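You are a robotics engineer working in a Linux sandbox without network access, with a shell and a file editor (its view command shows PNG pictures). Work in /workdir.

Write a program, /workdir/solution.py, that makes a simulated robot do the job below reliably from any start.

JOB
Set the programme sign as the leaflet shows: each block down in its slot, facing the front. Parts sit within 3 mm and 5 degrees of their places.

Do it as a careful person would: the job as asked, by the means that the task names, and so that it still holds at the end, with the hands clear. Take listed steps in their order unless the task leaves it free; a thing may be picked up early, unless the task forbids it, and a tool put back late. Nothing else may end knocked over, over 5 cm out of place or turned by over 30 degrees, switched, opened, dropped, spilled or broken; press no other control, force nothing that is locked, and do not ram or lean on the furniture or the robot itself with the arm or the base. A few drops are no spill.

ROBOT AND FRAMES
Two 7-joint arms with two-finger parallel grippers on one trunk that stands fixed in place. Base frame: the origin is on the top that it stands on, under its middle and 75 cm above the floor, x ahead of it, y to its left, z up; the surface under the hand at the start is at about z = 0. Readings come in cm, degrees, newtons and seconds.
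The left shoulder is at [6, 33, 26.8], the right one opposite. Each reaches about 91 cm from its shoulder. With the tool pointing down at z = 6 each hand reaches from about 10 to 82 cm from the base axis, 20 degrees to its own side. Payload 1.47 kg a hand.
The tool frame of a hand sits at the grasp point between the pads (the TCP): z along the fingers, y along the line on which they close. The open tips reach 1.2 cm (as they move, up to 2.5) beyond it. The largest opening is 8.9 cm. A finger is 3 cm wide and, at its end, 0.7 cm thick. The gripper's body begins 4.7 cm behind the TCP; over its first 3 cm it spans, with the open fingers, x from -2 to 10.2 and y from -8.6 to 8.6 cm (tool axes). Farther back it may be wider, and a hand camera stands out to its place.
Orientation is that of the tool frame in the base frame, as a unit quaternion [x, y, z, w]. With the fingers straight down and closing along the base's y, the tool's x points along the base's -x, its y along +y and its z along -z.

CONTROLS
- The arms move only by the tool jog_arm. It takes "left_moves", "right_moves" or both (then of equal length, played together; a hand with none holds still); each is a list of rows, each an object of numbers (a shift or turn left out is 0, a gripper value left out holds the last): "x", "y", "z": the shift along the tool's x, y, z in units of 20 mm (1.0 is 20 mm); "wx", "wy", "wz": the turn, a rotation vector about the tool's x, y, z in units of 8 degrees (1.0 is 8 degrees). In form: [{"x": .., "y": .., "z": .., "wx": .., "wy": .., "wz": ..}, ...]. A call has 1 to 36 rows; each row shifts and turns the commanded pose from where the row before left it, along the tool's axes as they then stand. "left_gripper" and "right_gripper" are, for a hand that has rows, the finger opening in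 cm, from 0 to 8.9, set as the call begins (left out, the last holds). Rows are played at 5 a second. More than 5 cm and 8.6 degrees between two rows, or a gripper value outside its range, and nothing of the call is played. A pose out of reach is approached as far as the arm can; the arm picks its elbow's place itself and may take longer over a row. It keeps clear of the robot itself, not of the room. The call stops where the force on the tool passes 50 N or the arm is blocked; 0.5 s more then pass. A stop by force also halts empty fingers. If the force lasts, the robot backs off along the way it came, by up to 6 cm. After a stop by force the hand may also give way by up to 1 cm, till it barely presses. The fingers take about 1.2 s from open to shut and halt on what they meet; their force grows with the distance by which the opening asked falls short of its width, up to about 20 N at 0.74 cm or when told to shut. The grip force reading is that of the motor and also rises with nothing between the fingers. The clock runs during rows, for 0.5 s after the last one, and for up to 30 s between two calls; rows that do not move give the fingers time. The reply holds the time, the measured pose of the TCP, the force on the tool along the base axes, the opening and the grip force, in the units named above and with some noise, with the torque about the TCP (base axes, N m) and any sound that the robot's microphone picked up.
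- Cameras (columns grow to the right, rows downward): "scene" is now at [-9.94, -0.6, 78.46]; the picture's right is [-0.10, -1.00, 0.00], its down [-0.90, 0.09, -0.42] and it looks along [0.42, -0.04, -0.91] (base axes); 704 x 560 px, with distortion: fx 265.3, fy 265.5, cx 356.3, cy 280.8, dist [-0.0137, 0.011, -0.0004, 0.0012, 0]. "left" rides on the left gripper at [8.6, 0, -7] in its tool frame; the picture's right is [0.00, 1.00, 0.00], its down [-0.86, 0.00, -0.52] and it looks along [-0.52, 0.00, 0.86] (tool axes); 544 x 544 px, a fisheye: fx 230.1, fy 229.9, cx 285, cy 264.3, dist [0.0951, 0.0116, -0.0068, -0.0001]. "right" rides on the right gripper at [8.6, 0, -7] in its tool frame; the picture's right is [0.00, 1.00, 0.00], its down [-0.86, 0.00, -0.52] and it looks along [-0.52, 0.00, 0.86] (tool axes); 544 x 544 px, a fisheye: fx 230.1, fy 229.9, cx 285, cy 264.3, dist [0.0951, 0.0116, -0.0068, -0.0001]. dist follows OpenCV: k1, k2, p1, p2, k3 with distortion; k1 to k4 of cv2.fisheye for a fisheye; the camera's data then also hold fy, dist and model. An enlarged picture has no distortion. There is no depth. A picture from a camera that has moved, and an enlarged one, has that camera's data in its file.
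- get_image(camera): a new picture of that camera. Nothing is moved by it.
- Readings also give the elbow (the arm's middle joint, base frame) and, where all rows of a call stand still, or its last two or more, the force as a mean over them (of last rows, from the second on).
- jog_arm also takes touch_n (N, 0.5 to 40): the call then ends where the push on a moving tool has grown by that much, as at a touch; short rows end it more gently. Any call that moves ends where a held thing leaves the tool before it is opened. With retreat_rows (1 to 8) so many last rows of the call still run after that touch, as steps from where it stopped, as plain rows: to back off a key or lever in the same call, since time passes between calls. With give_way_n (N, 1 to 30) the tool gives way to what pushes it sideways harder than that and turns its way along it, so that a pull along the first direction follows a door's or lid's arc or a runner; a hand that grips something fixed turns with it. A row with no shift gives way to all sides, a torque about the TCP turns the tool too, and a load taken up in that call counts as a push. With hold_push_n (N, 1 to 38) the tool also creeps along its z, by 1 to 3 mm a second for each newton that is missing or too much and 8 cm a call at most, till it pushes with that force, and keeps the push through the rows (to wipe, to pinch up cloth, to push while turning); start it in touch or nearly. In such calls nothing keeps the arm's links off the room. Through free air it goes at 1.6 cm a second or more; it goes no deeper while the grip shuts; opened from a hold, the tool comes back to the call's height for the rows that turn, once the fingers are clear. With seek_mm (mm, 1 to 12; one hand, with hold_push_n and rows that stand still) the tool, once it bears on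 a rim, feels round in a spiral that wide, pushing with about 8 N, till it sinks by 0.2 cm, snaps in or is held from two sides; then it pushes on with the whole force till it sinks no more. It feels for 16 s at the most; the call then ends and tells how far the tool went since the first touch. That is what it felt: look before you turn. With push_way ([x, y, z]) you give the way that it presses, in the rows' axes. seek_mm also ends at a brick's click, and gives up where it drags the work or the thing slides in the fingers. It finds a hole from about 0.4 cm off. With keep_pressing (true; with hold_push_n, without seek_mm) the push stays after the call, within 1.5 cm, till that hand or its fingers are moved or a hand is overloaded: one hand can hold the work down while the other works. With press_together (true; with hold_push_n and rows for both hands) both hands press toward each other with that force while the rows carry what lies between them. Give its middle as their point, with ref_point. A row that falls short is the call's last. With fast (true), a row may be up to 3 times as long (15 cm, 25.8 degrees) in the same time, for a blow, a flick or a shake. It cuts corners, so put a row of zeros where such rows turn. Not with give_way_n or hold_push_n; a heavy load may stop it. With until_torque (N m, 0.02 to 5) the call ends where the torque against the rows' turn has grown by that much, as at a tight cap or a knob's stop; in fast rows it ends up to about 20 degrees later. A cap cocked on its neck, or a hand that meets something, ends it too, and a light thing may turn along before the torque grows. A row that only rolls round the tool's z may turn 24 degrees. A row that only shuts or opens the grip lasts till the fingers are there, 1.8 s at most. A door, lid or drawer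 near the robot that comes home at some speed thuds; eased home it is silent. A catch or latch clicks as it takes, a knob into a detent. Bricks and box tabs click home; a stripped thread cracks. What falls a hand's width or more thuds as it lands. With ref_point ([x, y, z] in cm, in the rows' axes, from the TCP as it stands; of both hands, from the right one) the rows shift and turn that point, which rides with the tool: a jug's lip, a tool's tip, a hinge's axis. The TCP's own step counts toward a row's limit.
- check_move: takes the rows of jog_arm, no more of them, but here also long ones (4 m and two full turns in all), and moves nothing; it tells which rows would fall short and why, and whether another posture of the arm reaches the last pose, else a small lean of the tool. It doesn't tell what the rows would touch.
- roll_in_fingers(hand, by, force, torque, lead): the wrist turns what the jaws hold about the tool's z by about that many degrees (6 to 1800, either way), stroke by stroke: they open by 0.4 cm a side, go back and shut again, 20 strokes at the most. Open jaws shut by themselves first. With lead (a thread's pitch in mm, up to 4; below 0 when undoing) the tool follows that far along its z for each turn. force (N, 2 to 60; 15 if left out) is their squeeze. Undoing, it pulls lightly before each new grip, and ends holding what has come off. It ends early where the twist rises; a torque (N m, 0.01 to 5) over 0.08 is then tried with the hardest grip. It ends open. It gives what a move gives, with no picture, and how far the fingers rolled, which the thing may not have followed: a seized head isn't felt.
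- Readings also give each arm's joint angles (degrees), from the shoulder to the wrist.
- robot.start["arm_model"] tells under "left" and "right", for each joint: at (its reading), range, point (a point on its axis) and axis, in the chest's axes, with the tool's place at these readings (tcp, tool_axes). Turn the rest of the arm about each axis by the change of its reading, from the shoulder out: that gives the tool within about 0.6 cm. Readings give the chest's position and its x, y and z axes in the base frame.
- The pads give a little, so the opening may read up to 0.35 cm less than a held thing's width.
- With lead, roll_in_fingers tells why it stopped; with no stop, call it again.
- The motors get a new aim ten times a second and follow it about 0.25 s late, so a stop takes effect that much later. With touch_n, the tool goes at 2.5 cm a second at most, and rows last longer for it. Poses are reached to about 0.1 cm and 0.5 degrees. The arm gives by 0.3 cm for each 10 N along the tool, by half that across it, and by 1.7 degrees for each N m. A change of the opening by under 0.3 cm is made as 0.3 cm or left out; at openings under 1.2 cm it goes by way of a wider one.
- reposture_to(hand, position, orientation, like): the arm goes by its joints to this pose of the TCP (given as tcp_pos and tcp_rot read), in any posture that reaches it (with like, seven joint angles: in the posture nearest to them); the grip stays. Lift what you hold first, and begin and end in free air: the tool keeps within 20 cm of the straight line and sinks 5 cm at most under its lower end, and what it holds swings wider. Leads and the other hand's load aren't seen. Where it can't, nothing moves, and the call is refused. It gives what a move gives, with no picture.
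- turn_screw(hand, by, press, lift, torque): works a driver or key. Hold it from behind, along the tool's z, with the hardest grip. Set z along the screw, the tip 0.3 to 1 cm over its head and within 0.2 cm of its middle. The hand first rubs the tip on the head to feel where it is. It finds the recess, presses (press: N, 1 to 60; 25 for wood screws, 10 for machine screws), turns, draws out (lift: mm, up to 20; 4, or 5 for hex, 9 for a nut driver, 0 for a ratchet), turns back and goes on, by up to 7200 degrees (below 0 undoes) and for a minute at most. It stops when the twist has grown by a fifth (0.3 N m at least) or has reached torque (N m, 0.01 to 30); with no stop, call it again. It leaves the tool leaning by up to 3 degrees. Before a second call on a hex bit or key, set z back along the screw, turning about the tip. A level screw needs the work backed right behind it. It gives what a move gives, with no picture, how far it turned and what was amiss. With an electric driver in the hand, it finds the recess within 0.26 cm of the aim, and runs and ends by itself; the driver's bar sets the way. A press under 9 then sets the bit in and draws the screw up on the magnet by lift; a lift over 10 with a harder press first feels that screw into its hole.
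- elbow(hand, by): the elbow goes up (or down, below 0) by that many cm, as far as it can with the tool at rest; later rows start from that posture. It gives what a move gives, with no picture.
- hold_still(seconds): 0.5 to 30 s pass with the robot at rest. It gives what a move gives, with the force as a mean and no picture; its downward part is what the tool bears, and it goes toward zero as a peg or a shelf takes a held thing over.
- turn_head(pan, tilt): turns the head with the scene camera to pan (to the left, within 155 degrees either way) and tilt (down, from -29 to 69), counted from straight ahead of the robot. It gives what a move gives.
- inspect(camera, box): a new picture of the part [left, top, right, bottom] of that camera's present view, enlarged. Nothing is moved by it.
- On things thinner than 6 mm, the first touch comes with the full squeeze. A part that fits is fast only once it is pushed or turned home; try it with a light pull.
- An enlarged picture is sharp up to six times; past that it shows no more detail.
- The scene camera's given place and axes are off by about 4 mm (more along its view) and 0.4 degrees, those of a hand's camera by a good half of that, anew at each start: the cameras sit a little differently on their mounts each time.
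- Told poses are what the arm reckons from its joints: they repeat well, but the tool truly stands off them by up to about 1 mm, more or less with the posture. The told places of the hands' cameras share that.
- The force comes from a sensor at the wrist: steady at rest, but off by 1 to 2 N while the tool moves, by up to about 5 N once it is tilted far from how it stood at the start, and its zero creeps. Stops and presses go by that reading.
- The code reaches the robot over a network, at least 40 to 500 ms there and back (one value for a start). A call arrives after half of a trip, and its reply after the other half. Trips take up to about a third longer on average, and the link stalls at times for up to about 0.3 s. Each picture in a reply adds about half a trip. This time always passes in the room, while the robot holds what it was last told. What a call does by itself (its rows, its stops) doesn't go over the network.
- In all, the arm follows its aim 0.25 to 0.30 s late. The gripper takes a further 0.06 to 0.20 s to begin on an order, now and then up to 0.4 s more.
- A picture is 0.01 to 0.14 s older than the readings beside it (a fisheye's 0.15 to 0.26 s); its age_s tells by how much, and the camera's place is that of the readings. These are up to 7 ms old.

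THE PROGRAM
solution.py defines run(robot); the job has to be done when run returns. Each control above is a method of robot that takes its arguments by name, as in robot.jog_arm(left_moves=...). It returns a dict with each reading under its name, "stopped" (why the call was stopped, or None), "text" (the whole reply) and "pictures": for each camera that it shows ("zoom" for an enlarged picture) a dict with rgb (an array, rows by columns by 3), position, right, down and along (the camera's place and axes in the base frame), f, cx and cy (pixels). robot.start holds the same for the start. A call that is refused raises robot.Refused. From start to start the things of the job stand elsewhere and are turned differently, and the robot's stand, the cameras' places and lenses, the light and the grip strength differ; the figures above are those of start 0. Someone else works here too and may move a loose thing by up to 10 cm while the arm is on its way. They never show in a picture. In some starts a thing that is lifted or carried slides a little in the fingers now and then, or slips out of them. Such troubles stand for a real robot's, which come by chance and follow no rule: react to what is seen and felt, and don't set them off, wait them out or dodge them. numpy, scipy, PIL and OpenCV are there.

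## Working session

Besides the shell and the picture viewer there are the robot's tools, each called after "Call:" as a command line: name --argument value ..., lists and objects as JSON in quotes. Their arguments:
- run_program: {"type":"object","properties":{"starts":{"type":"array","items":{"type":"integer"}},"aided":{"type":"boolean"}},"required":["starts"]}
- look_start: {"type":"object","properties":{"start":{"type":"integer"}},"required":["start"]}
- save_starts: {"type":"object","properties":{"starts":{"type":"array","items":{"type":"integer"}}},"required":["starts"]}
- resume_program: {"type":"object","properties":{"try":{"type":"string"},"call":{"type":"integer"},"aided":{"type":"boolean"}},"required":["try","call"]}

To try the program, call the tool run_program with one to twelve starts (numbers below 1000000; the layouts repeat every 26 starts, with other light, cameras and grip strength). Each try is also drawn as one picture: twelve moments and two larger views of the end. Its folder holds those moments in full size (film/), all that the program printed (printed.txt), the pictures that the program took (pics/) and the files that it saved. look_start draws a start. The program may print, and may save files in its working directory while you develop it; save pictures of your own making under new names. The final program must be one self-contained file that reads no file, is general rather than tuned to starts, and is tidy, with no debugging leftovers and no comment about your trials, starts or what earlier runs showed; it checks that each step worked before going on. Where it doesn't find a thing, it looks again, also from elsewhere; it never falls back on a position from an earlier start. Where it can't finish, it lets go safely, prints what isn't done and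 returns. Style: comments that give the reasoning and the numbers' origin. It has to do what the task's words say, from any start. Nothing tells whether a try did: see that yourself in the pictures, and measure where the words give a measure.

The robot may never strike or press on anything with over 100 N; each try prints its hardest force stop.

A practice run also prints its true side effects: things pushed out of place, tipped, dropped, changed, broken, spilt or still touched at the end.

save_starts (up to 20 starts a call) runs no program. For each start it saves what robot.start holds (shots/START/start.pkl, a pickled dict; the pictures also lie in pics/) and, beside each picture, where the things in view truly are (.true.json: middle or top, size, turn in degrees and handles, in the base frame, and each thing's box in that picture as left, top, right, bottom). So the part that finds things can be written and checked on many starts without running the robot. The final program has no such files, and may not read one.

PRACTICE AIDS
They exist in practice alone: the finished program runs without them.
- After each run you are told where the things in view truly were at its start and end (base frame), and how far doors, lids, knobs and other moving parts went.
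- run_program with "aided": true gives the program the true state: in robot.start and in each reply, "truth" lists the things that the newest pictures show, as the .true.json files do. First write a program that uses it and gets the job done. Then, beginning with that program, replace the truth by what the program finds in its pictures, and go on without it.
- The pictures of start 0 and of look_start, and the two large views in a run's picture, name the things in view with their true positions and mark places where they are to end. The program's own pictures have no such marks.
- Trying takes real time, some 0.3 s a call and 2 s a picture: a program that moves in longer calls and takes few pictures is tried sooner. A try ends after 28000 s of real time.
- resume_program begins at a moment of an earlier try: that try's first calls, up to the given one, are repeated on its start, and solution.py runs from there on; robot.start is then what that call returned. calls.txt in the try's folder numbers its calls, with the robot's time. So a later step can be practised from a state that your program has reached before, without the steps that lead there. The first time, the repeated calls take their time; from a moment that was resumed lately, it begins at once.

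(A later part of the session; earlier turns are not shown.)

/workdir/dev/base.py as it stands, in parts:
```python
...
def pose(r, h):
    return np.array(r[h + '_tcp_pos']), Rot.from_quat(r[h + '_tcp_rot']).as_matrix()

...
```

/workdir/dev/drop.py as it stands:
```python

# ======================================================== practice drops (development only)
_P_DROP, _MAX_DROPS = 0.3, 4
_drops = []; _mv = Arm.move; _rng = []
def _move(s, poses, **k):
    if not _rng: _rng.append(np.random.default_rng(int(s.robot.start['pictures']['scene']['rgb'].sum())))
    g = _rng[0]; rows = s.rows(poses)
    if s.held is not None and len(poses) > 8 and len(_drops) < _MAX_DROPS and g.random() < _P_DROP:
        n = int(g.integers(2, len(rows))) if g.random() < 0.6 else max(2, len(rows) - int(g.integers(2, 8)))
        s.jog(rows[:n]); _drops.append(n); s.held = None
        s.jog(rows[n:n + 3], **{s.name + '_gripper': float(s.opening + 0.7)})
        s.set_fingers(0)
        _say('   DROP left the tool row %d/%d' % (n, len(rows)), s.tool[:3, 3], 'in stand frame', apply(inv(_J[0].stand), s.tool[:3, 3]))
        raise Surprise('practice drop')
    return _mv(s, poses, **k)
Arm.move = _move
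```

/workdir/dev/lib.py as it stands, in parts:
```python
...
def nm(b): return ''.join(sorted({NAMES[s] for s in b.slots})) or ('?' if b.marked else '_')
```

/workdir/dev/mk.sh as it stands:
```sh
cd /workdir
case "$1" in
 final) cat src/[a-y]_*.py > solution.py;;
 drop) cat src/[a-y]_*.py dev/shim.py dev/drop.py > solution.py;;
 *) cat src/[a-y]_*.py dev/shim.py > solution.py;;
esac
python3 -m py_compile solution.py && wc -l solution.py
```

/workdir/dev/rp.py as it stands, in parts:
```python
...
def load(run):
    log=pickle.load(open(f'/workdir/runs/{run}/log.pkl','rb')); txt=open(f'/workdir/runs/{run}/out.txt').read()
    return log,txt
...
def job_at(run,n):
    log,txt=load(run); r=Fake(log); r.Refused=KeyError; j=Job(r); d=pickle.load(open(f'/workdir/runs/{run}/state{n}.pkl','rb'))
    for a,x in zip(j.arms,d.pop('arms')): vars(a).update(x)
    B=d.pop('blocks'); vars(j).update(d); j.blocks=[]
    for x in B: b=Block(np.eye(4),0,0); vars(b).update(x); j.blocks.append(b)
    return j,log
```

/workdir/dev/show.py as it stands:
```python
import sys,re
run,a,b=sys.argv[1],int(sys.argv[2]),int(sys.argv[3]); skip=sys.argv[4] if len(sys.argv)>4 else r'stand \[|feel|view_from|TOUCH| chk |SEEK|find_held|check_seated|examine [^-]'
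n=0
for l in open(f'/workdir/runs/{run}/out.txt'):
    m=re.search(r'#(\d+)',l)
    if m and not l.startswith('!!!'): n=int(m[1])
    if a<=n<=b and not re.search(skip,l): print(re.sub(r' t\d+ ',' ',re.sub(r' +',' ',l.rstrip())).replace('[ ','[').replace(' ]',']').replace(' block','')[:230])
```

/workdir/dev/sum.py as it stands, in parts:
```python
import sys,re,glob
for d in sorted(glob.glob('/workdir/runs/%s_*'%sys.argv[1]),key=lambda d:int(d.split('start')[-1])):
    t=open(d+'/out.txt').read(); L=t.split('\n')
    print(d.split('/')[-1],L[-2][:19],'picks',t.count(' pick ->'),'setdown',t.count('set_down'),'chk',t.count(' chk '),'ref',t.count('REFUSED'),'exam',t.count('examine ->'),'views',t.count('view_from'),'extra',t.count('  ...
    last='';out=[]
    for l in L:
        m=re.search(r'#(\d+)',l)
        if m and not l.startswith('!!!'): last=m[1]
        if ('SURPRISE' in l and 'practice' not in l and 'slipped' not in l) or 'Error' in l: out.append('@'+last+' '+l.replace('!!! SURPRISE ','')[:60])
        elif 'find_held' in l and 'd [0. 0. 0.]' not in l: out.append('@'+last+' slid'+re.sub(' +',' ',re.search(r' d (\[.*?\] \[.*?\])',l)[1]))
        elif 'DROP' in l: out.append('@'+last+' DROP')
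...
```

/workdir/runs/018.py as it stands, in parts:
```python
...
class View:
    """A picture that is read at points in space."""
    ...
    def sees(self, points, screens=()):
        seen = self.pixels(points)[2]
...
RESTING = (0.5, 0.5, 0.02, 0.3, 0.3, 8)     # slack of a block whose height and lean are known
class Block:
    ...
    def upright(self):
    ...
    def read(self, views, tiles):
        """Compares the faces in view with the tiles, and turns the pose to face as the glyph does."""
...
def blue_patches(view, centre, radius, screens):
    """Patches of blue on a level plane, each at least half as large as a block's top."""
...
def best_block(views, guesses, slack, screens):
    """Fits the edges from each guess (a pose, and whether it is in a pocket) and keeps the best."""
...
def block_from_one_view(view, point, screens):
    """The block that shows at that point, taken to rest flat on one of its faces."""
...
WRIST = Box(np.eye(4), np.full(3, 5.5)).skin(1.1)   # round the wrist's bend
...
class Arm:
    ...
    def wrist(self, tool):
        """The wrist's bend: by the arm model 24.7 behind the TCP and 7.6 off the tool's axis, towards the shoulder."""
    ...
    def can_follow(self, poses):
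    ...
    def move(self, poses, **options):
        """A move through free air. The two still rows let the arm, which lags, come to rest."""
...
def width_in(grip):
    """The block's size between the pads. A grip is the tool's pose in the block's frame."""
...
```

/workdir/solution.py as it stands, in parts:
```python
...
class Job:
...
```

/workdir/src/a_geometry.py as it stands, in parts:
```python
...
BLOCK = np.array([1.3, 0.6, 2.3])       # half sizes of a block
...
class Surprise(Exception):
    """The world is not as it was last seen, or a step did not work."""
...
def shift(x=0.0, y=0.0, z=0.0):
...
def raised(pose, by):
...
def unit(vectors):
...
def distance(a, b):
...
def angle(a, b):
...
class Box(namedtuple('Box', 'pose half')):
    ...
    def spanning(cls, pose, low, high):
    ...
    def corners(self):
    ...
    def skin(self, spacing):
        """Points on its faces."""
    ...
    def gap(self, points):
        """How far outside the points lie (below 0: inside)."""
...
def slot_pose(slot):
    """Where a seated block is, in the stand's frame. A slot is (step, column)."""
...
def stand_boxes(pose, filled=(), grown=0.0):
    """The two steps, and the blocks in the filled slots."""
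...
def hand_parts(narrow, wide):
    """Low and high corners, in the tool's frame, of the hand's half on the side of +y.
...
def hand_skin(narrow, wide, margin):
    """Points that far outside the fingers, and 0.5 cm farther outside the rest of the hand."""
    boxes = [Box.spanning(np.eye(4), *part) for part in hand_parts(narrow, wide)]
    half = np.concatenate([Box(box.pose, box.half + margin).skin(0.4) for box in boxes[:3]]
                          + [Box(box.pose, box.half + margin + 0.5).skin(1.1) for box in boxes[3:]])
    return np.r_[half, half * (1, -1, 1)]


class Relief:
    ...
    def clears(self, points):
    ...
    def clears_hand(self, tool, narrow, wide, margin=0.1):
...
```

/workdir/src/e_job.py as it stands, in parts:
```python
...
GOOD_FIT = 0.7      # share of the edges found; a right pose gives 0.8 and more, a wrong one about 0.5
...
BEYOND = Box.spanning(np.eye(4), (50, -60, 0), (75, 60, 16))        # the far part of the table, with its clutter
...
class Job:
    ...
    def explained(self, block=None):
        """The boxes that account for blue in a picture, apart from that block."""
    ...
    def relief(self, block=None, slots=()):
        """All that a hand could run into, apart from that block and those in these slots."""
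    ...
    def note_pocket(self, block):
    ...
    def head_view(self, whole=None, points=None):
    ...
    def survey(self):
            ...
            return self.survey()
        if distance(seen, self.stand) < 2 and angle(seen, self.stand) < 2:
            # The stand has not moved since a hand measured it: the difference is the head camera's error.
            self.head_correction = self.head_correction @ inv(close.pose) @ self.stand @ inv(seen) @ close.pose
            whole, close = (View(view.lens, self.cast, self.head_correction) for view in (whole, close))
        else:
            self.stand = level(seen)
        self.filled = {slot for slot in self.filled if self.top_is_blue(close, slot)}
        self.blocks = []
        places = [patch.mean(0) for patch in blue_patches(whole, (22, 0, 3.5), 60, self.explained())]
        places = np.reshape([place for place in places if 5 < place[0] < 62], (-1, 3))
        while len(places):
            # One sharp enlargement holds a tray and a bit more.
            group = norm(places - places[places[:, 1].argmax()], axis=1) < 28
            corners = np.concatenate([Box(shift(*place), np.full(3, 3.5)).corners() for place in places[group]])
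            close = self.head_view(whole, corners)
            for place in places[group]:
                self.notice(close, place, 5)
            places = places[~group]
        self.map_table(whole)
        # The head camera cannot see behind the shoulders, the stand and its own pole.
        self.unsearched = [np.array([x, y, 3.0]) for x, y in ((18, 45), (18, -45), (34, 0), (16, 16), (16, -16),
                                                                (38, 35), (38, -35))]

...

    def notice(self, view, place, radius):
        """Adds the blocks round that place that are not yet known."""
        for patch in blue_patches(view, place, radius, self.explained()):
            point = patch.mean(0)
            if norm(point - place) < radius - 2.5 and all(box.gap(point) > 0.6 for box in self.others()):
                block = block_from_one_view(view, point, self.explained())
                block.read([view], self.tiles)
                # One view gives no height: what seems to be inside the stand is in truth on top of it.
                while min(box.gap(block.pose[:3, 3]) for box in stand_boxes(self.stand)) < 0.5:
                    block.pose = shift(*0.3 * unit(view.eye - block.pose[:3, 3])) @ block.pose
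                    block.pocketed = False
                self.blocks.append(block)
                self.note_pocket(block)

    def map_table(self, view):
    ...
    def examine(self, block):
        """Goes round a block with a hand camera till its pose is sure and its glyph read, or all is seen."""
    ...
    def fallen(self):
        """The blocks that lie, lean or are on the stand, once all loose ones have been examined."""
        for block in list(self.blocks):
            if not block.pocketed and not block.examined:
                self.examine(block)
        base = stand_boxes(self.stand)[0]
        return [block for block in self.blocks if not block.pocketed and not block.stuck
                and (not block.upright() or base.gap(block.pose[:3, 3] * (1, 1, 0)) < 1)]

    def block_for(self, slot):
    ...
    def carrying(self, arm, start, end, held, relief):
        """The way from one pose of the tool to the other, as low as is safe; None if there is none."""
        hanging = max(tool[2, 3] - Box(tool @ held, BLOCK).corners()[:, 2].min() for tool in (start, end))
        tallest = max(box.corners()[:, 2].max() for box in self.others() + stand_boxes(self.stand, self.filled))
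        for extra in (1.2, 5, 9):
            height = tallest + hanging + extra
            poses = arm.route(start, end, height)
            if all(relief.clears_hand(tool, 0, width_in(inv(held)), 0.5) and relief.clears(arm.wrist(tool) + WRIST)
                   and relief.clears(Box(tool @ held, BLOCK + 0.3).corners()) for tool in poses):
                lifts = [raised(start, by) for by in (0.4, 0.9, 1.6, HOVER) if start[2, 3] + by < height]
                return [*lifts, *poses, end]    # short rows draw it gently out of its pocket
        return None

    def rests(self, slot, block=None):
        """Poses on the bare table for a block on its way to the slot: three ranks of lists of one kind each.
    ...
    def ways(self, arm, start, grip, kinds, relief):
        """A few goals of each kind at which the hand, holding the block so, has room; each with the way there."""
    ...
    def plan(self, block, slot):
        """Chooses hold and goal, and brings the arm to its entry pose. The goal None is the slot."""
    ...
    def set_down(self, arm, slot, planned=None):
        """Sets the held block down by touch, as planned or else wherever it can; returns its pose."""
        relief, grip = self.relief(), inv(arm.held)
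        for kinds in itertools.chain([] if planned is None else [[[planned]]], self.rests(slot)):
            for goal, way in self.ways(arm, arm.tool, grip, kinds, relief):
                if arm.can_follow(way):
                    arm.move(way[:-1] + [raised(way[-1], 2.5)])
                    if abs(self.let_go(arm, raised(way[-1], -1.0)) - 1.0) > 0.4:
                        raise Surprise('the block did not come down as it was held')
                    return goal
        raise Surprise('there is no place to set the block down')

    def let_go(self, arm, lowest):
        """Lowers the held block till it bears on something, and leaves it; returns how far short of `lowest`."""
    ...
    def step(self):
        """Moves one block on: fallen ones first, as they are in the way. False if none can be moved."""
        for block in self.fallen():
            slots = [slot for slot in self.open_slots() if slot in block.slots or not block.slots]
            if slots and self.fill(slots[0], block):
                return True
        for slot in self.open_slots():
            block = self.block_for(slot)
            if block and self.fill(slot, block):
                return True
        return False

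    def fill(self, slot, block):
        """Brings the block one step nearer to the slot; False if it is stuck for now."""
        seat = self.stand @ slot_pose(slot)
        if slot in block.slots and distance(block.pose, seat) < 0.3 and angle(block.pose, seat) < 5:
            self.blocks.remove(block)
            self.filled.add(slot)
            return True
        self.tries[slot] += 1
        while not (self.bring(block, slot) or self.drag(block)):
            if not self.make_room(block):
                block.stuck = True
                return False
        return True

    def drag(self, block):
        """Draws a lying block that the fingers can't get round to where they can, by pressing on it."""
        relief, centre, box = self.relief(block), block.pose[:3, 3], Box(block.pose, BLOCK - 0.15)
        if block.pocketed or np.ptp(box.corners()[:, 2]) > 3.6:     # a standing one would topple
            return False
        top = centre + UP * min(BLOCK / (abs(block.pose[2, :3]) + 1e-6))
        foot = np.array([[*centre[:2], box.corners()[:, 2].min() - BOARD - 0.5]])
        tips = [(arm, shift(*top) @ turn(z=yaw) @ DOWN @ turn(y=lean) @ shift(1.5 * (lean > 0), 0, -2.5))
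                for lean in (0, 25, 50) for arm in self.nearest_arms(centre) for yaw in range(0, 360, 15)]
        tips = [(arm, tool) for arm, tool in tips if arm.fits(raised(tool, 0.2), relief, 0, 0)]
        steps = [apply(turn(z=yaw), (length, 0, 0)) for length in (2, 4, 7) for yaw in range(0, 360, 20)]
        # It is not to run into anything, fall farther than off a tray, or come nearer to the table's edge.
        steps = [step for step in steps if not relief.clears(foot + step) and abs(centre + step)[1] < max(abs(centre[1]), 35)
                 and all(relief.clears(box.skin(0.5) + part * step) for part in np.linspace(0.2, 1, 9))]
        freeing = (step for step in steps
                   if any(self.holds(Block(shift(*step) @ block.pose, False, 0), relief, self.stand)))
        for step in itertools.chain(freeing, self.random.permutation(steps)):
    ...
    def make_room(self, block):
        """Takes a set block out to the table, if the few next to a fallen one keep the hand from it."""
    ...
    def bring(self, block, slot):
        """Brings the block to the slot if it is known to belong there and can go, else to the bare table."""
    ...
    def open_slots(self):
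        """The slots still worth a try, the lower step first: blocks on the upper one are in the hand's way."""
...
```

View /workdir/dev/a.png

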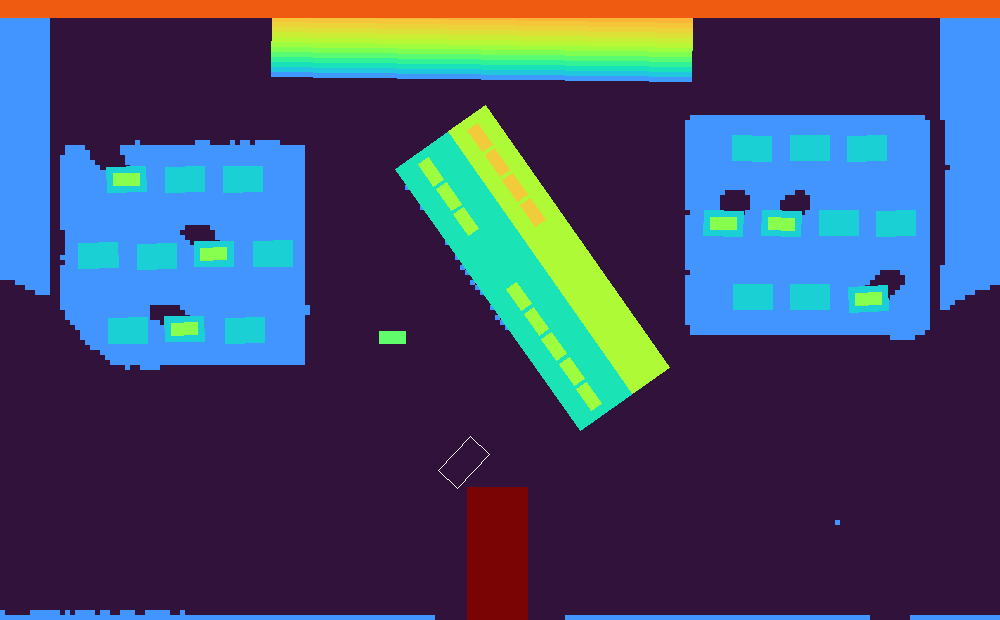

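```bash
cd /workdir; python3 - <<'E'
import re
def sub(f,a,b):
    t=open('src/'+f).read(); assert t.count(a)==1,(f,a,t.count(a)); open('src/'+f,'w').write(t.replace(a,b))
sub('a_geometry.py','''    """Points that far outside the fingers, and 0.5 cm farther outside the rest of the hand."""
    boxes = [Box.spanning(np.eye(4), *part) for part in hand_parts(narrow, wide)]
    half = np.concatenate([Box(box.pose, box.half + margin).skin(0.4) for box in boxes[:3]]
                          + [Box(box.pose, box.half + margin + 0.5).skin(1.1) for box in boxes[3:]])
''','''    """Points that far outside the fingers, and farther outside the parts whose shape is known less well."""
    boxes = [Box.spanning(np.eye(4), *part) for part in hand_parts(narrow, wide)]
    half = np.concatenate([Box(box.pose, box.half + margin + extra).skin(0.4 + 1.4 * extra)
                           for box, extra in zip(boxes, (0, 0, 0, 0.2, 0.5, 0.5, 0.5, 0.5))])
''')
E='e_job.py'
sub(E,'''        self.blocks = []
        places = [patch.mean(0) for patch in blue_patches(whole, (22, 0, 3.5), 60, self.explained())]
        places = np.reshape([place for place in places if 5 < place[0] < 62], (-1, 3))
''','''        self.blocks = []
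        places = [patch.mean(0) for patch in blue_patches(whole, (22, 0, 3.5), 60, self.explained())]
        places = np.reshape([place for place in places if place[0] > 3 and BEYOND.gap(place) > 0], (-1, 3))
''')
sub(E,'''            corners = np.concatenate([Box(shift(*place), np.full(3, 3.5)).corners() for place in places[group]])
            close = self.head_view(whole, corners)
            for place in places[group]:
                self.notice(close, place, 5)
''','''            corners = np.concatenate([Box(shift(*place), np.full(3, 4.5)).corners() for place in places[group]])
            close = self.head_view(whole, corners)
            self.check_pockets(close)
            for place in places[group]:
                self.notice(close, place, 8)
''')
sub(E,'''    def notice(self, view, place, radius):
        """Adds the blocks round that place that are not yet known."""
        for patch in blue_patches(view, place, radius, self.explained()):
            point = patch.mean(0)
            if norm(point - place) < radius - 2.5 and all(box.gap(point) > 0.6 for box in self.others()):
                block = block_from_one_view(view, point, self.explained())
                block.read([view], self.tiles)
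                # One view gives no height: what seems to be inside the stand is in truth on top of it.
                while min(box.gap(block.pose[:3, 3]) for box in stand_boxes(self.stand)) < 0.5:
                    block.pose = shift(*0.3 * unit(view.eye - block.pose[:3, 3])) @ block.pose
                    block.pocketed = False
                self.blocks.append(block)
                self.note_pocket(block)
''','''    def is_new(self, point):
        return BEYOND.gap(point) > 0 and all(box.gap(point) > 0.6 for box in self.others())

    def check_pockets(self, view):
        """Adds the blocks that still stand in known pockets, so that one that fell among them is told apart."""
        for pocket in self.pockets:
            if self.is_new(pocket[:3, 3]) and view.sees(Box(pocket, BLOCK).corners()).all():
                block = best_block([view], [(pocket, True)], RESTING, [])
                block.read([view], self.tiles)
                if block.quality > (0.5 if block.marked else GOOD_FIT) and distance(block.pose, pocket) < 0.6:
                    self.blocks.append(block)

    def notice(self, view, place, radius):
        """Adds the blocks round that place that are not yet known.

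        Blocks that touch in the picture make one patch, so what each leaves unexplained is looked at anew.
        """
        for _ in range(20):
            points = [patch.mean(0) for patch in blue_patches(view, place, radius, self.explained())]
            point = next((point for point in points if norm(point - place) < radius - 2.5 and self.is_new(point)), None)
            if point is None:
                return
            block = block_from_one_view(view, point, self.explained())
            block.read([view], self.tiles)
            # One view gives no height: what seems to be inside the stand is in truth on top of it.
            while min(box.gap(block.pose[:3, 3]) for box in stand_boxes(self.stand)) < 0.5:
                block.pose = shift(*0.3 * unit(view.eye - block.pose[:3, 3])) @ block.pose
                block.pocketed = False
            self.blocks.append(block)
            self.note_pocket(block)
''')
sub(E,'''        """The blocks that lie, lean or are on the stand, once all loose ones have been examined."""
        for block in list(self.blocks):
            if not block.pocketed and not block.examined:
                self.examine(block)
        base = stand_boxes(self.stand)[0]
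        return [block for block in self.blocks if not block.pocketed and not block.stuck
                and (not block.upright() or base.gap(block.pose[:3, 3] * (1, 1, 0)) < 1)]
''','''        """The blocks that lie, lean or are on the stand, once all outside the trays' pockets have been examined."""
        def on_stand(block):
            return stand_boxes(self.stand)[0].gap(block.pose[:3, 3] * (1, 1, 0)) < 1

        for block in list(self.blocks):
            if not block.examined and (on_stand(block) or not block.pocketed):
                self.examine(block)
        return [block for block in self.blocks if not block.stuck and (on_stand(block) or not block.upright())]
''')
sub(E,'''            if all(relief.clears_hand(tool, 0, width_in(inv(held)), 0.5) and relief.clears(arm.wrist(tool) + WRIST)
                   and relief.clears(Box(tool @ held, BLOCK + 0.3).corners()) for tool in poses):
''','''            if all(relief.clears_hand(tool, 0, width_in(inv(held)), 0.5) and relief.clears(arm.wrist(tool) + WRIST)
                   and relief.clears(Box(tool @ held, BLOCK + 0.3).corners())
                   for tool in poses if distance(tool, poses[0]) > 0.1):    # straight up it is free
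''')
sub(E,'''        for kinds in itertools.chain([] if planned is None else [[[planned]]], self.rests(slot)):
            for goal, way in self.ways(arm, arm.tool, grip, kinds, relief):
                if arm.can_follow(way):
                    arm.move(way[:-1] + [raised(way[-1], 2.5)])
                    if abs(self.let_go(arm, raised(way[-1], -1.0)) - 1.0) > 0.4:
                        raise Surprise('the block did not come down as it was held')
                    return goal
''','''        first = [] if planned is None else [(planned, self.carrying(arm, arm.tool, planned @ grip, arm.held, relief))]
        others = (way for kinds in self.rests(slot) for way in self.ways(arm, arm.tool, grip, kinds, relief))
        for goal, way in itertools.chain(first, others):
            if way and arm.can_follow(way):
                arm.move(way[:-1] + [raised(way[-1], 2.5)])
                if abs(self.let_go(arm, raised(way[-1], -1.0)) - 1.0) > 0.4:
                    raise Surprise('the block did not come down as it was held')
                return goal
''')
sub(E,'''            slots = [slot for slot in self.open_slots() if slot in block.slots or not block.slots]
            if slots and self.fill(slots[0], block):
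                return True
''','''            slots = [slot for slot in self.open_slots() if slot in block.slots or not block.slots]
            if slots and self.fill(max(slots, key=lambda slot: self.sits_in(slot, block)), block):
                return True
''')
sub(E,'''    def fill(self, slot, block):
        """Brings the block one step nearer to the slot; False if it is stuck for now."""
        seat = self.stand @ slot_pose(slot)
        if slot in block.slots and distance(block.pose, seat) < 0.3 and angle(block.pose, seat) < 5:
            self.blocks.remove(block)
            self.filled.add(slot)
            return True
        self.tries[slot] += 1
        while not (self.bring(block, slot) or self.drag(block)):
            if not self.make_room(block):
                block.stuck = True
                return False
        return True
''','''    def sits_in(self, slot, block):
        seat = self.stand @ slot_pose(slot)
        return slot in block.slots and distance(block.pose, seat) < 0.3 and angle(block.pose, seat) < 5

    def fill(self, slot, block):
        """Brings the block one step nearer to the slot; False if it is stuck for now."""
        if self.sits_in(slot, block):
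            self.blocks.remove(block)
            self.filled.add(slot)
            return True
        self.tries[slot] += 1
        while not self.bring(block, slot):
            if not self.make_room(block):
                block.stuck = not self.drag(block)
                break
        self.tries[slot] -= block.stuck
        return not block.stuck
''')
sub(E,'''shift(1.5 * (lean > 0), 0, -2.5))
                for lean in (0, 25, 50) for''','''shift(1.5 * np.sign(lean), 0, -2.5))
                for lean in (0, 25, -25, 50) for''')
E
cd dev; export OMP_NUM_THREADS=1; cat > q6.py <<'E'
from rp import *
def offline(j):
    j.approach=lambda a,t:True
    for a in j.arms: a.can_follow=lambda p:True
def pp(p): return p and (p[0].arm.name,p[0].grip[:3,3],p[0].opening,None if p[1] is None else p[1][:3,3])
j,log=job_at('018_start17',642); offline(j); b=[b for b in j.blocks if not b.pocketed and b.pose[0,3]<7][0]; print(pp(j.plan(b,(1,4))))
j,log=job_at('018_start23',1323); offline(j); b=[b for b in j.blocks if (0,1) in b.slots][0]; print(pp(j.plan(b,(0,1))))
j,log=job_at('018_start23',94); j.blocks=[]; v=View(log[97][2]['pictures']['zoom'],j.cast,j.head_correction); t=time.time()
j.check_pockets(v); print([(nm(b),round(b.quality,2)) for b in j.blocks],time.time()-t); n=len(j.blocks)
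j.notice(v,np.array([22.7,30,3.5]),8); print([(nm(b),b.pose[:3,3],round(b.quality,2)) for b in j.blocks[n:]])
j.blocks=[]; j.notice(v,np.array([22.7,30,3.5]),8); print([(nm(b),b.pose[:3,3],round(b.quality,2)) for b in j.blocks])
E
python3 q6.py; time python3 chain.py 3 1
```

```text
('left', array([ 0.61, -2.39,  0.  ]), np.float64(6.199999999999999), array([24.5, 13.5,  0.6]))
('left', array([0. , 0. , 3.8]), np.float64(2.8), None)
[(':', np.float64(1.0)), ('L', np.float64(1.0)), ('K', np.float64(1.0)), ('?', np.float64(0.93)), ('S', np.float64(1.0)), ('0', np.float64(1.0)), ('T', np.float64(1.0)), ('?', np.float64(1.0))] 0.09449982643127441
[('?', array([23.22, 29.9 ,  1.5 ]), np.float64(0.69))]
[('_', array([22.54, 31.49,  1.5 ]), np.float64(0.46)), ('?', array([22.05, 27.  ,  1.5 ]), np.float64(0.54))]
94 len [(1, 16), (2, 24), (3, 43), (4, 4), (5, 4), (6, 1), (7, 1), (9, 1)] time 8.0 max 76.5
37 3 13 FU [ 44.4 -24.    0.6] [15.6 13.4  0.6] drag4 FU/0 up/30 SLOT/0 18s
46 3 11 FD [38.8  1.1  0.6] [-10.   10.5   0.6] drag2 drag7 drag4 drag2 drag2 drag2 drag4 drag2 LOOP 76s
76 6 15 side [31.  10.2  4.1] [12.5 -0.2  4.1] unseat/0 unseat/0 unseat/0 side/0 SLOT/45 31s
106 8 14 DOWN [32.3 -2.   5.1] [7.8 0.2 5.1] unseat/30 unseat/15 unseat/0 FD/30 up/45 SLOT/0 34s
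160 14 2 FD~9 [ 20.2 -19.2   1.5] [18.2  6.2  1.5] FD/5 DOWN/30 side/30 up/30 SLOT/0 17s
178 15 8 DOWN [12.2  2.6  5.1] [-13.5  -1.1   5.1] unseat/0 unseat/0 unseat/15 FD/30 FD/0 up/30 SLOT/0 57s
229 21 6 FD~20 [ 24.2 -27.7   1. ] [ 8.7 10.9  1. ] FD/15 DOWN/30 side/30 up/30 SLOT/0 20s
253 23 8 FD [14.1  4.7  0.6] [-9.8  8.1  0.6] DOWN/60 FD/30 FD/0 up/60 SLOT/30 20s
real	6m17.533s
user	12m30.176s
sys	0m0.544s
```

```bash
cd /workdir; sh dev/mk.sh; cat >> solution.py <<'E'
_os = Job.open_slots
Job.open_slots = lambda s: sorted(_os(s), key=lambda x: (-x[0], x[1]))
E
cp solution.py runs/019.py
```

```text
1571 solution.py
```

Call:
run_program --starts '[23,9,14]' --aided true

```text
start 23: the program ran to its end; ended at 1036 s after 673 calls; force stops 0; side effects: none; picture: runs/019_start23/film.png
truly, at the start (base frame, cm): stepped sign stand middle [23.1, -4.2, 3.4], turned -5.0 degrees; letter t block middle [20.8, 20.0, 3.2], turned -91.0 degrees; letter a block middle [20.7, -35.4, 3.2], turned -84.0 degrees; letter l block middle [28.5, 34.3, 3.2], turned -91.0 degrees; letter k block middle [21.0, 31.6, 3.2], turned -91.0 degrees; letter s block middle [35.9, 25.5, 3.2], turned -91.0 degrees; number nine block middle [29.1, -43.2, 3.2], turned -84.0 degrees; colon block middle [21.3, -41.2, 3.2], turned -84.0 degrees; number three block middle [27.2, -25.9, 3.2], turned -84.0 degrees; number zero block middle [35.6, -33.7, 3.2], turned -84.0 degrees; letter t block middle [35.8, 19.7, 3.2], turned -91.0 degrees; letter e block middle [28.4, 28.5, 3.2], turned -91.0 degrees; letter a block middle [20.0, -29.6, 3.2], turned -84.0 degrees; number one block middle [34.9, -28.0, 3.2], turned -84.0 degrees; number one block middle [36.2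, -39.5, 3.2], turned -84.0 degrees; colon block middle [28.2, 16.9, 3.2], turned -91.0 degrees
truly, at the end (base frame, cm): stepped sign stand middle [23.1, -4.2, 3.4], turned -5.0 degrees; letter t block middle [9.7, 0.1, 7.9], turned -5.0 degrees; letter a block middle [15.2, -6.4, 3.9], turned -5.0 degrees; letter l block middle [15.7, -0.4, 7.9], turned -5.0 degrees; letter k block middle [18.8, -0.7, 7.9], turned -5.0 degrees; letter s block middle [21.8, -0.9, 7.9], turned -5.0 degrees; number nine block middle [27.9, -1.4, 7.9], turned -5.0 degrees; colon block middle [30.4, -7.6, 3.9], turned -5.0 degrees; number three block middle [33.9, -1.9, 7.9], turned -5.0 degrees; number zero block middle [37.0, -2.1, 7.9], turned -5.0 degrees; letter t block middle [9.2, -5.8, 3.9], turned -5.0 degrees; letter e block middle [12.2, -6.1, 3.9], turned -5.0 degrees; letter a block middle [12.7, -0.2, 7.9], turned -5.0 degrees; number one block middle [24.4, -7.1, 3.9], turned -5.0 degrees; number one block middle [27.4, -7.4, 3.9], turned -4.0 degrees; colon block middle [30.9, -1.6, 7.9], turned -6.0 degrees
Looking again: the block slipped out of the fingers
Looking again: the block slipped out of the fingers
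Looking again: the block slipped out of the fingers
Looking again: the right hand did not get through (None)
The sign is set.

start 9: the program ran to its end; ended at 843 s after 470 calls; force stops 0; side effects: none; picture: runs/019_start9/film.png
truly, at the start (base frame, cm): stepped sign stand middle [25.9, 0.5, 3.4], turned 108.0 degrees; letter t block middle [22.0, 25.4, 3.2], turned -90.0 degrees; letter a block middle [22.3, -30.2, 3.2], turned -92.0 degrees; letter l block middle [29.5, 39.9, 3.2], turned -90.0 degrees; letter k block middle [22.0, 37.0, 3.2], turned -90.0 degrees; letter s block middle [37.0, 31.2, 3.2], turned -90.0 degrees; number nine block middle [29.4, -39.2, 3.2], turned -92.0 degrees; colon block middle [22.0, -36.0, 3.2], turned -92.0 degrees; number three block middle [30.1, -21.8, 3.2], turned -92.0 degrees; number zero block middle [37.3, -30.8, 3.2], turned -92.0 degrees; letter t block middle [37.0, 25.4, 3.2], turned -90.0 degrees; letter e block middle [29.5, 34.1, 3.2], turned -90.0 degrees; letter a block middle [22.5, -24.4, 3.2], turned -92.0 degrees; number one block middle [37.5, -25.0, 3.2], turned -92.0 degrees; number one block middle [37.0, -36.6, 3.2], turned -92.0 degrees; colon block middle [29.5, 22.5, 3.2], turned -90.0 degrees
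truly, at the end (base frame, cm): stepped sign stand middle [25.8, 0.5, 3.4], turned 108.0 degrees; letter t block middle [27.1, -13.6, 7.9], turned 108.0 degrees; letter a block middle [30.8, -5.9, 3.9], turned 108.0 degrees; letter l block middle [25.2, -7.8, 7.9], turned 108.0 degrees; letter k block middle [24.2, -4.9, 7.9], turned 108.0 degrees; letter s block middle [23.2, -2.0, 7.9], turned 109.0 degrees; number nine block middle [21.3, 3.8, 7.9], turned 108.0 degrees; colon block middle [26.1, 8.5, 3.9], turned 109.0 degrees; number three block middle [19.4, 9.6, 7.9], turned 109.0 degrees; number zero block middle [25.1, 11.5, 3.9], turned 109.0 degrees; letter t block middle [32.8, -11.7, 3.9], turned 108.0 degrees; letter e block middle [31.8, -8.8, 3.9], turned 108.0 degrees; letter a block middle [26.1, -10.7, 7.9], turned 108.0 degrees; number one block middle [28.0, 2.8, 3.9], turned 108.0 degrees; number one block middle [27.1, 5.7, 3.9], turned 108.0 degrees; colon block middle [20.4, 6.7, 7.9], turned 108.0 degrees
The sign is set.

start 14: the program ran to its end; ended at 694 s after 459 calls; force stops 0; side effects: none; picture: runs/019_start14/film.png
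truly, at the start (base frame, cm): stepped sign stand middle [26.5, -1.0, 3.4], turned -128.0 degrees; letter t block middle [18.9, 25.0, 3.2], turned -90.0 degrees; letter a block middle [21.6, -31.0, 3.2], turned -90.0 degrees; letter l block middle [26.4, 39.5, 3.2], turned -90.0 degrees; letter k block middle [18.9, 36.6, 3.2], turned -90.0 degrees; letter s block middle [33.9, 30.8, 3.2], turned -90.0 degrees; number nine block middle [29.1, -39.7, 3.2], turned -90.0 degrees; colon block middle [21.6, -36.8, 3.2], turned -90.0 degrees; number three block middle [29.1, -22.3, 3.2], turned -90.0 degrees; number zero block middle [36.6, -31.0, 3.2], turned -90.0 degrees; letter t block middle [33.9, 25.0, 3.2], turned -90.0 degrees; letter e block middle [26.4, 33.7, 3.2], turned -90.0 degrees; letter a block middle [21.6, -25.2, 3.2], turned -90.0 degrees; number one block middle [36.6, -25.2, 3.2], turned -90.0 degrees; number one block middle [36.6, -36.8, 3.2], turned -90.0 degrees; colon block middle [26.4, 22.1, 3.2], turned -90.0 degrees
truly, at the end (base frame, cm): stepped sign stand middle [26.5, -1.0, 3.4], turned -128.0 degrees; letter t block middle [32.7, 11.6, 3.9], turned -128.0 degrees; letter a block middle [29.0, 6.8, 3.9], turned -128.0 degrees; letter l block middle [33.7, 3.1, 7.9], turned -128.0 degrees; letter k block middle [31.8, 0.7, 7.9], turned -128.0 degrees; letter s block middle [30.0, -1.7, 7.9], turned -128.0 degrees; number nine block middle [26.2, -6.6, 7.9], turned -128.0 degrees; colon block middle [24.3, -8.9, 7.9], turned -128.0 degrees; number three block middle [22.5, -11.3, 7.9], turned -128.0 degrees; number zero block middle [17.7, -7.7, 3.9], turned -128.0 degrees; letter t block middle [37.4, 7.9, 7.9], turned -128.0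 degrees; letter e block middle [30.8, 9.2, 3.9], turned -128.0 degrees; letter a block middle [35.6, 5.5, 7.9], turned -128.0 degrees; number one block middle [23.3, -0.4, 3.9], turned -128.0 degrees; number one block middle [21.5, -2.8, 3.9], turned -128.0 degrees; colon block middle [19.6, -5.2, 3.9], turned -128.0 degrees
The sign is set.
```

```bash
cd /workdir; python3 dev/sum.py 019; python3 dev/brief.py 019_start23; grep -B8 'did not get through' runs/019_start23/out.txt | cut -c1-220; for s in 9 14 23; do grep -c SEEK runs/019_start$s/out.txt; grep check_seated runs/019_start$s/out.txt | cut -d'>' -f2 | tail -8; done
```

```text
019_start9 calls 470 real 488  picks 17 setdown 0 chk 0 ref 0 exam 0 views 0 extra 0
019_start14 calls 459 real 408  picks 17 setdown 0 chk 0 ref 0 exam 0 views 0 extra 0
019_start23 calls 673 real 650  picks 23 setdown 2 chk 28 ref 0 exam 4 views 8 extra 114
     @65 SLIP | @220 slid[-0.18 0. 0.68] [ 0. 1. -0.] | @315 SLIP | @408 SLIP | @445 the right hand did not get through (None) | @454 there is no place to set the block down

65 SLIP | 81 ex T up(12.7,7.9,2.4)-34 q.75 | 85 T lw1.2>SLOT | 
315 SLIP | 331 ex T side(11.5,-6.0,3.8)176~30 q.98 | 335 T rw1.2>side(9.5,16.5,1.3)169 | 382 T rw1.2>up(18.0,-17.0,2.3)176 | 400 T lw1.2>SLOT | 
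408 SLIP | 432 ex T FU(15.8,-14.7,0.6)-26 q.88 | 436 T rw2.6>up(11.0,16.0,2.3)99 | 445 !the right hand did not get through (N | 454 !there is no place to set the block do | 473 ex T up(12.7,14.9,2.3)86 q.88 | 479 T rw1.2>SLOT
   #422 chk left: row 1, 2 (row 1: the arm would meet the other arm; short by 2.3 cm and 0.0 degrees; no clear posture reaches the last pose from here; it does with the too
#426 t649 view_from -> [ 15.75 -14.71   0.6 ] az -116 ('right', '[  7.92 -14.03  11.7 ] [-111.1   -0.1  179.7]')
#431 t658 view_from -> [ 15.75 -14.71   0.6 ] az 64 ('right', '[14.   -7.23 11.73] [  29.     0.1 -179.9]')
#432 t658 examine -> T@[ 15.83 -14.72   0.61] [-115.6    0.2  -89.9]F q0.88 | true letter t block [15.9, -14.7, 0.6] yaw -116.0 tilt 90
#436 t664 plan -> (0, 0) T@[ 15.83 -14.72   0.61] [-115.6    0.2  -89.9]F q0.88 ('right', 'w2.6', '[-0.   -2.51  1.25] [ 90.  -59.9   0. ]', '[11.  16.   2.3] [99.3  0.   0. ]', 'tilt 30')
#440 t670 feel -> err [ 0.02  0.07 -0.03]
#442 t673 pick -> T@[ 15.87 -14.79   0.6 ] [-115.7    0.2  -89.9]F q0.88 w2.59 | true letter t block [15.9, -14.7, 0.6] yaw -116.0 tilt 90
   #445 extra {'right hand out of reach, approached as far as the arm can': 'row 2 (row 2: joint 1 at its end (1 is at the shoulder); short by 1.0 cm and 7.0 degrees)'}
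!!! SURPRISE the right hand did not get through (None)
10
 [ 0.13  0.03 -0.19] [-0.1  0.   0.1] q1.00
 [ 0.15  0.03 -0.17] [ 0.1  0.2 -0.3] q1.00
 [ 0.13  0.04 -0.14] [ 0.2  0.1 -0.2] q1.00
 [-0.03  0.11  0.03] [-1.2  0.8  0.3] q0.96
 [ 0.08  0.02 -0.11] [ 0.   0.1 -0.1] q1.00
 [ 0.02 -0.   -0.13] [ 0.6 -0.  -0.1] q1.00
 [ 0.07  0.03 -0.11] [ 0.3 -0.1 -0.2] q1.00
 [ 0.09  0.01 -0.13] [ 0.2 -0.  -0.6] q1.00
8
 [-0.05  0.05 -0.02] [-0.   0.5  0.5] q1.00
 [ 0.04  0.11 -0.08] [-0.1  0.   0.5] q1.00
 [ 0.05  0.14 -0.05] [0.2 0.1 1.7] q1.00
 [ 0.05  0.07 -0.04] [ 0.2  0.2 -0.1] q1.00
 [ 0.02  0.15 -0.07] [0.1 0.1 2.1] q1.00
 [ 0.01  0.15 -0.05] [0.2 0.1 2.2] q1.00
 [ 0.06  0.14 -0.05] [0.4 0.2 1.9] q1.00
 [-0.03 -0.02 -0.11] [ 0.1 -0.1  0. ] q1.00
7
 [-0.15 -0.04 -0.26] [-0.1  0.6 -0.5] q1.00
 [-0.17 -0.03 -0.24] [-0.3  0.6 -0.5] q1.00
 [-0.19 -0.09 -0.26] [-0.2  0.7 -0.4] q1.00
 [ 0.12  0.06 -0.06] [ 0.   0.7 -0.3] q1.00
 [-0.05  0.16  0.02] [-0.2  0.7  2.1] q1.00
 [-0.18 -0.08 -0.27] [-0.1  0.5 -0.5] q1.00
 [ 0.05  0.1  -0.1 ] [-0.   0.4  0.9] q1.00
 [-0.04  0.2  -0.11] [0.3 0.5 2.5] q1.00
```

```bash
cd /workdir; grep ' extra ' runs/019_start23/out.txt | cut -c1-170 | awk 'NR%20==1'; python3 dev/show.py 019_start23 335 382 | cut -c1-200 | head -30; python3 dev/show.py 019_start23 445 460 | cut -c1-200
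```

```text
   #445 extra {'right hand out of reach, approached as far as the arm can': 'row 2 (row 2: joint 1 at its end (1 is at the shoulder); short by 1.0 cm and 7.0 degrees)'}
   #497 extra {'hardest press of base, trunk or arm so far': '33 N', 'stops so far': 1}
   #534 extra {'hardest press of base, trunk or arm so far': '33 N', 'stops so far': 1}
   #572 extra {'hardest press of base, trunk or arm so far': '33 N', 'stops so far': 1}
   #611 extra {'hardest press of base, trunk or arm so far': '33 N', 'stops so far': 1}
   #648 extra {'hardest press of base, trunk or arm so far': '33 N', 'stops so far': 1}
#335 plan -> (0, 0) T@[11.51 -6.05 3.82] [-8.3 -59.6 3.6]F q0.98 ('right', 'w1.2', '[3.26 0. 1.91] [0. 59.6 0.]', '[9.5 16.5 1.3] [-11.3 -90. 0.]', 'tilt 2')
#341 pick -> T@[11.47 -6.1 3.82] [-8.9 -59.5 3.6]F q0.98 w1.20 | true letter t [11.6, -6.1, 3.9] yaw -6.0 tilt 60
#346 set_down -> [9.5 16.5 1.3] [-11.3 -90. 0.]
#382 plan -> (0, 0) T@[9.5 16.5 1.3] [-11.3 -90. 0.]F q0.98 ('right', 'w1.2', '[2.42 0. 1.25] [180. -60. 0.]', '[18. -17. 2.3] [176.3 0. 0.]', 'tilt 30')
 #445 extra {'right hand out of reach, approached as far as the arm can': 'row 2 (row 2: joint 1 at its end (1 is at the shoulder); short by 1.0 cm and 7.0 degrees)'}
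!!! SURPRISE the right hand did not get through (None)
!!! SURPRISE there is no place to set the down
 #455 jog stopped in row 24 (right hand): the arm wased (forearm on something outside); the commanded pose is now the measured one [14.79, 14.67, 4.92] [-0.7, 0.5, 0.3] 2.59 {'the right forearm leant 
 #456 extra {'the right forearm leant on something, up to 5 N': '', 'hardest press of base, trunk or arm so far': '33 N', 'stops so far': 1}
 #457 extra {'hardest press of base, trunk or arm so far': '33 N', 'stops so far': 1}
 #458 extra {'hardest press of base, trunk or arm so far': '33 N', 'stops so far': 1}
```

```bash
cd /workdir; python3 - <<'E'
import pickle
log=pickle.load(open('/workdir/runs/019_start23/log.pkl','rb'))
for n in range(440,460):
    k,kw,r=log[n]; print(n,k,len(kw.get('right_moves',[])),{a:b for a,b in kw.items() if 'moves' not in a and a not in('position','orientation','like')},r.get('right_tcp_pos'),r.get('right_joint angles'),r.get('right_elbow'),r['text'].split('head pan')[-1][20:330].replace('\n',' ') if k!='check_move' else r['text'][:150])
E
tail -3 runs/019_start23/printed.txt; python3 - <<'E'
import pickle
s=pickle.load(open('/workdir/shots/0/start.pkl','rb')); import pprint
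for k,v in s['arm_model']['right'].items(): print(k,v)
E
```

```text
440 jog_arm 8 {'touch_n': 4.0} [16.99, -15.41, 3.13] [66.6, -15.0, -32.7, 171.0, 28.4, 40.2, 36.5] [7.31, -37.19, 56.19] 
441 jog_arm 3 {} [16.92, -15.28, 3.1] [68.8, -15.7, -35.2, 171.5, 28.1, 39.3, 36.8] [7.41, -37.6, 56.2] 
442 jog_arm 4 {'right_gripper': 0.0} [16.93, -15.28, 3.1] [68.8, -15.7, -35.2, 171.5, 28.1, 39.3, 36.8] [7.41, -37.6, 56.2] 
443 check_move 16 {} None None None every row is in reach
444 jog_arm 36 {} [14.88, 13.59, 14.89] [175.3, -52.1, -105.1, 117.0, 0.9, 58.5, -101.2] [30.29, -29.91, 43.7] 
445 jog_arm 9 {} [14.53, 14.3, 14.86] [175.3, -81.4, -92.8, 109.7, -29.2, 70.8, -81.8] [35.32, -30.09, 30.89] 
446 check_move 16 {} None None None right hand would fall short: row 12, 13, 14, 15, 16 (row 12: the arm would meet the robot's body; short by 0.2 cm and 5.0 degrees; another posture of 
447 check_move 12 {} None None None right hand would fall short: row 7, 8, 9, 10, 11, 12 (row 7: joint 1 at its end (1 is at the shoulder); short by 0.5 cm and 16.0 degrees; another post
448 check_move 12 {} None None None right hand would fall short: row 5, 6, 7, 8, 9, 10, 11, 12 (row 5: joint 1 at its end (1 is at the shoulder); short by 0.9 cm and 10.0 degrees; anothe
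449 check_move 12 {} None None None right hand would fall short: row 9, 10, 11, 12 (row 9: joint 1 at its end (1 is at the shoulder); short by 0.7 cm and 6.0 degrees; another posture of 
450 check_move 12 {} None None None right hand would fall short: row 7, 8, 9, 10, 11, 12 (row 7: joint 1 at its end (1 is at the shoulder); short by 0.6 cm and 26.0 degrees; another post
451 check_move 12 {} None None None right hand would fall short: row 7, 8, 9, 10, 11, 12 (row 7: joint 1 at its end (1 is at the shoulder); short by 0.5 cm and 16.0 degrees; another post
452 check_move 12 {} None None None right hand would fall short: row 5, 6, 7, 8, 9, 10, 11, 12 (row 5: joint 1 at its end (1 is at the shoulder); short by 0.9 cm and 10.0 degrees; anothe
453 check_move 12 {} None None None right hand would fall short: row 9, 10, 11, 12 (row 9: joint 1 at its end (1 is at the shoulder); short by 0.7 cm and 6.0 degrees; another posture of 
454 check_move 12 {} None None None right hand would fall short: row 7, 8, 9, 10, 11, 12 (row 7: joint 1 at its end (1 is at the shoulder); short by 0.6 cm and 26.0 degrees; another post
455 jog_arm 26 {'touch_n': 4.0} [14.79, 14.67, 4.92] [175.3, -105.2, -92.2, 106.8, -53.8, 76.8, -77.5] [34.58, -30.1, 18.88]  hardest press of base, trunk or arm so far: 33 N stops so far: 1 stopped in row 24 (right hand): the arm was blocked (forearm on something outside); the commanded pose is now the measured one
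456 jog_arm 4 {'right_gripper': 3.59} [14.79, 14.67, 4.92] [175.3, -105.1, -92.2, 106.8, -53.8, 76.8, -77.5] [34.6, -30.1, 18.99]  hardest press of base, trunk or arm so far: 33 N stops so far: 1
457 jog_arm 4 {} [14.77, 14.58, 10.45] [175.3, -95.7, -90.6, 108.7, -44.4, 74.7, -77.2] [35.52, -30.11, 23.8]  hardest press of base, trunk or arm so far: 33 N stops so far: 1
458 jog_arm 9 {} [11.84, -1.47, 24.02] [149.2, -56.3, -51.6, 139.5, -41.0, 85.1, -55.4] [27.51, -40.99, 45.81]  hardest press of base, trunk or arm so far: 33 N stops so far: 1
459 reposture_to 0 {'hand': 'right'} [46.2, -46.7, 29.01] [70.1, -43.4, -66.1, 114.9, -39.0, 87.0, -2.2] [4.21, -52.11, 49.49]  hardest press of base, trunk or arm so far: 33 N stops so far: 1
Looking again: the block slipped out of the fingers
Looking again: the right hand did not get through (None)
The sign is set.
at [-45.66, -36.49, 27.65, 131.07, 16.11, 82.39, 154.88]
range [[-175.0, 175.0], [-116.0, 118.0], [-175.0, 175.0], [-3.0, 181.0], [-175.0, 175.0], [-95.0, 178.0], [-175.0, 175.0]]
point [[6.0, -33.0, 0.0], [6.0, -33.0, 0.0], [-6.18, -20.54, 23.56], [-1.82, -21.51, 26.33], [30.75, -34.32, 29.22], [30.75, -34.32, 29.22], [37.65, -37.54, 19.53]]
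axis [[0.0, 0.0, 1.0], [0.7153, 0.6989, 0.0], [-0.4156, 0.4253, 0.804], [0.3728, 0.8859, -0.2759], [0.8985, -0.4189, -0.1311], [0.4225, 0.9064, -0.0009], [0.0009, -0.0014, -1.0]]
slides [False, False, False, False, False, False, False]
tcp [37.66, -37.56, 4.55]
tool_axes [[-1.0, -0.0022, -0.0009], [-0.0022, 1.0, -0.0014], [0.0009, -0.0014, -1.0]]
```

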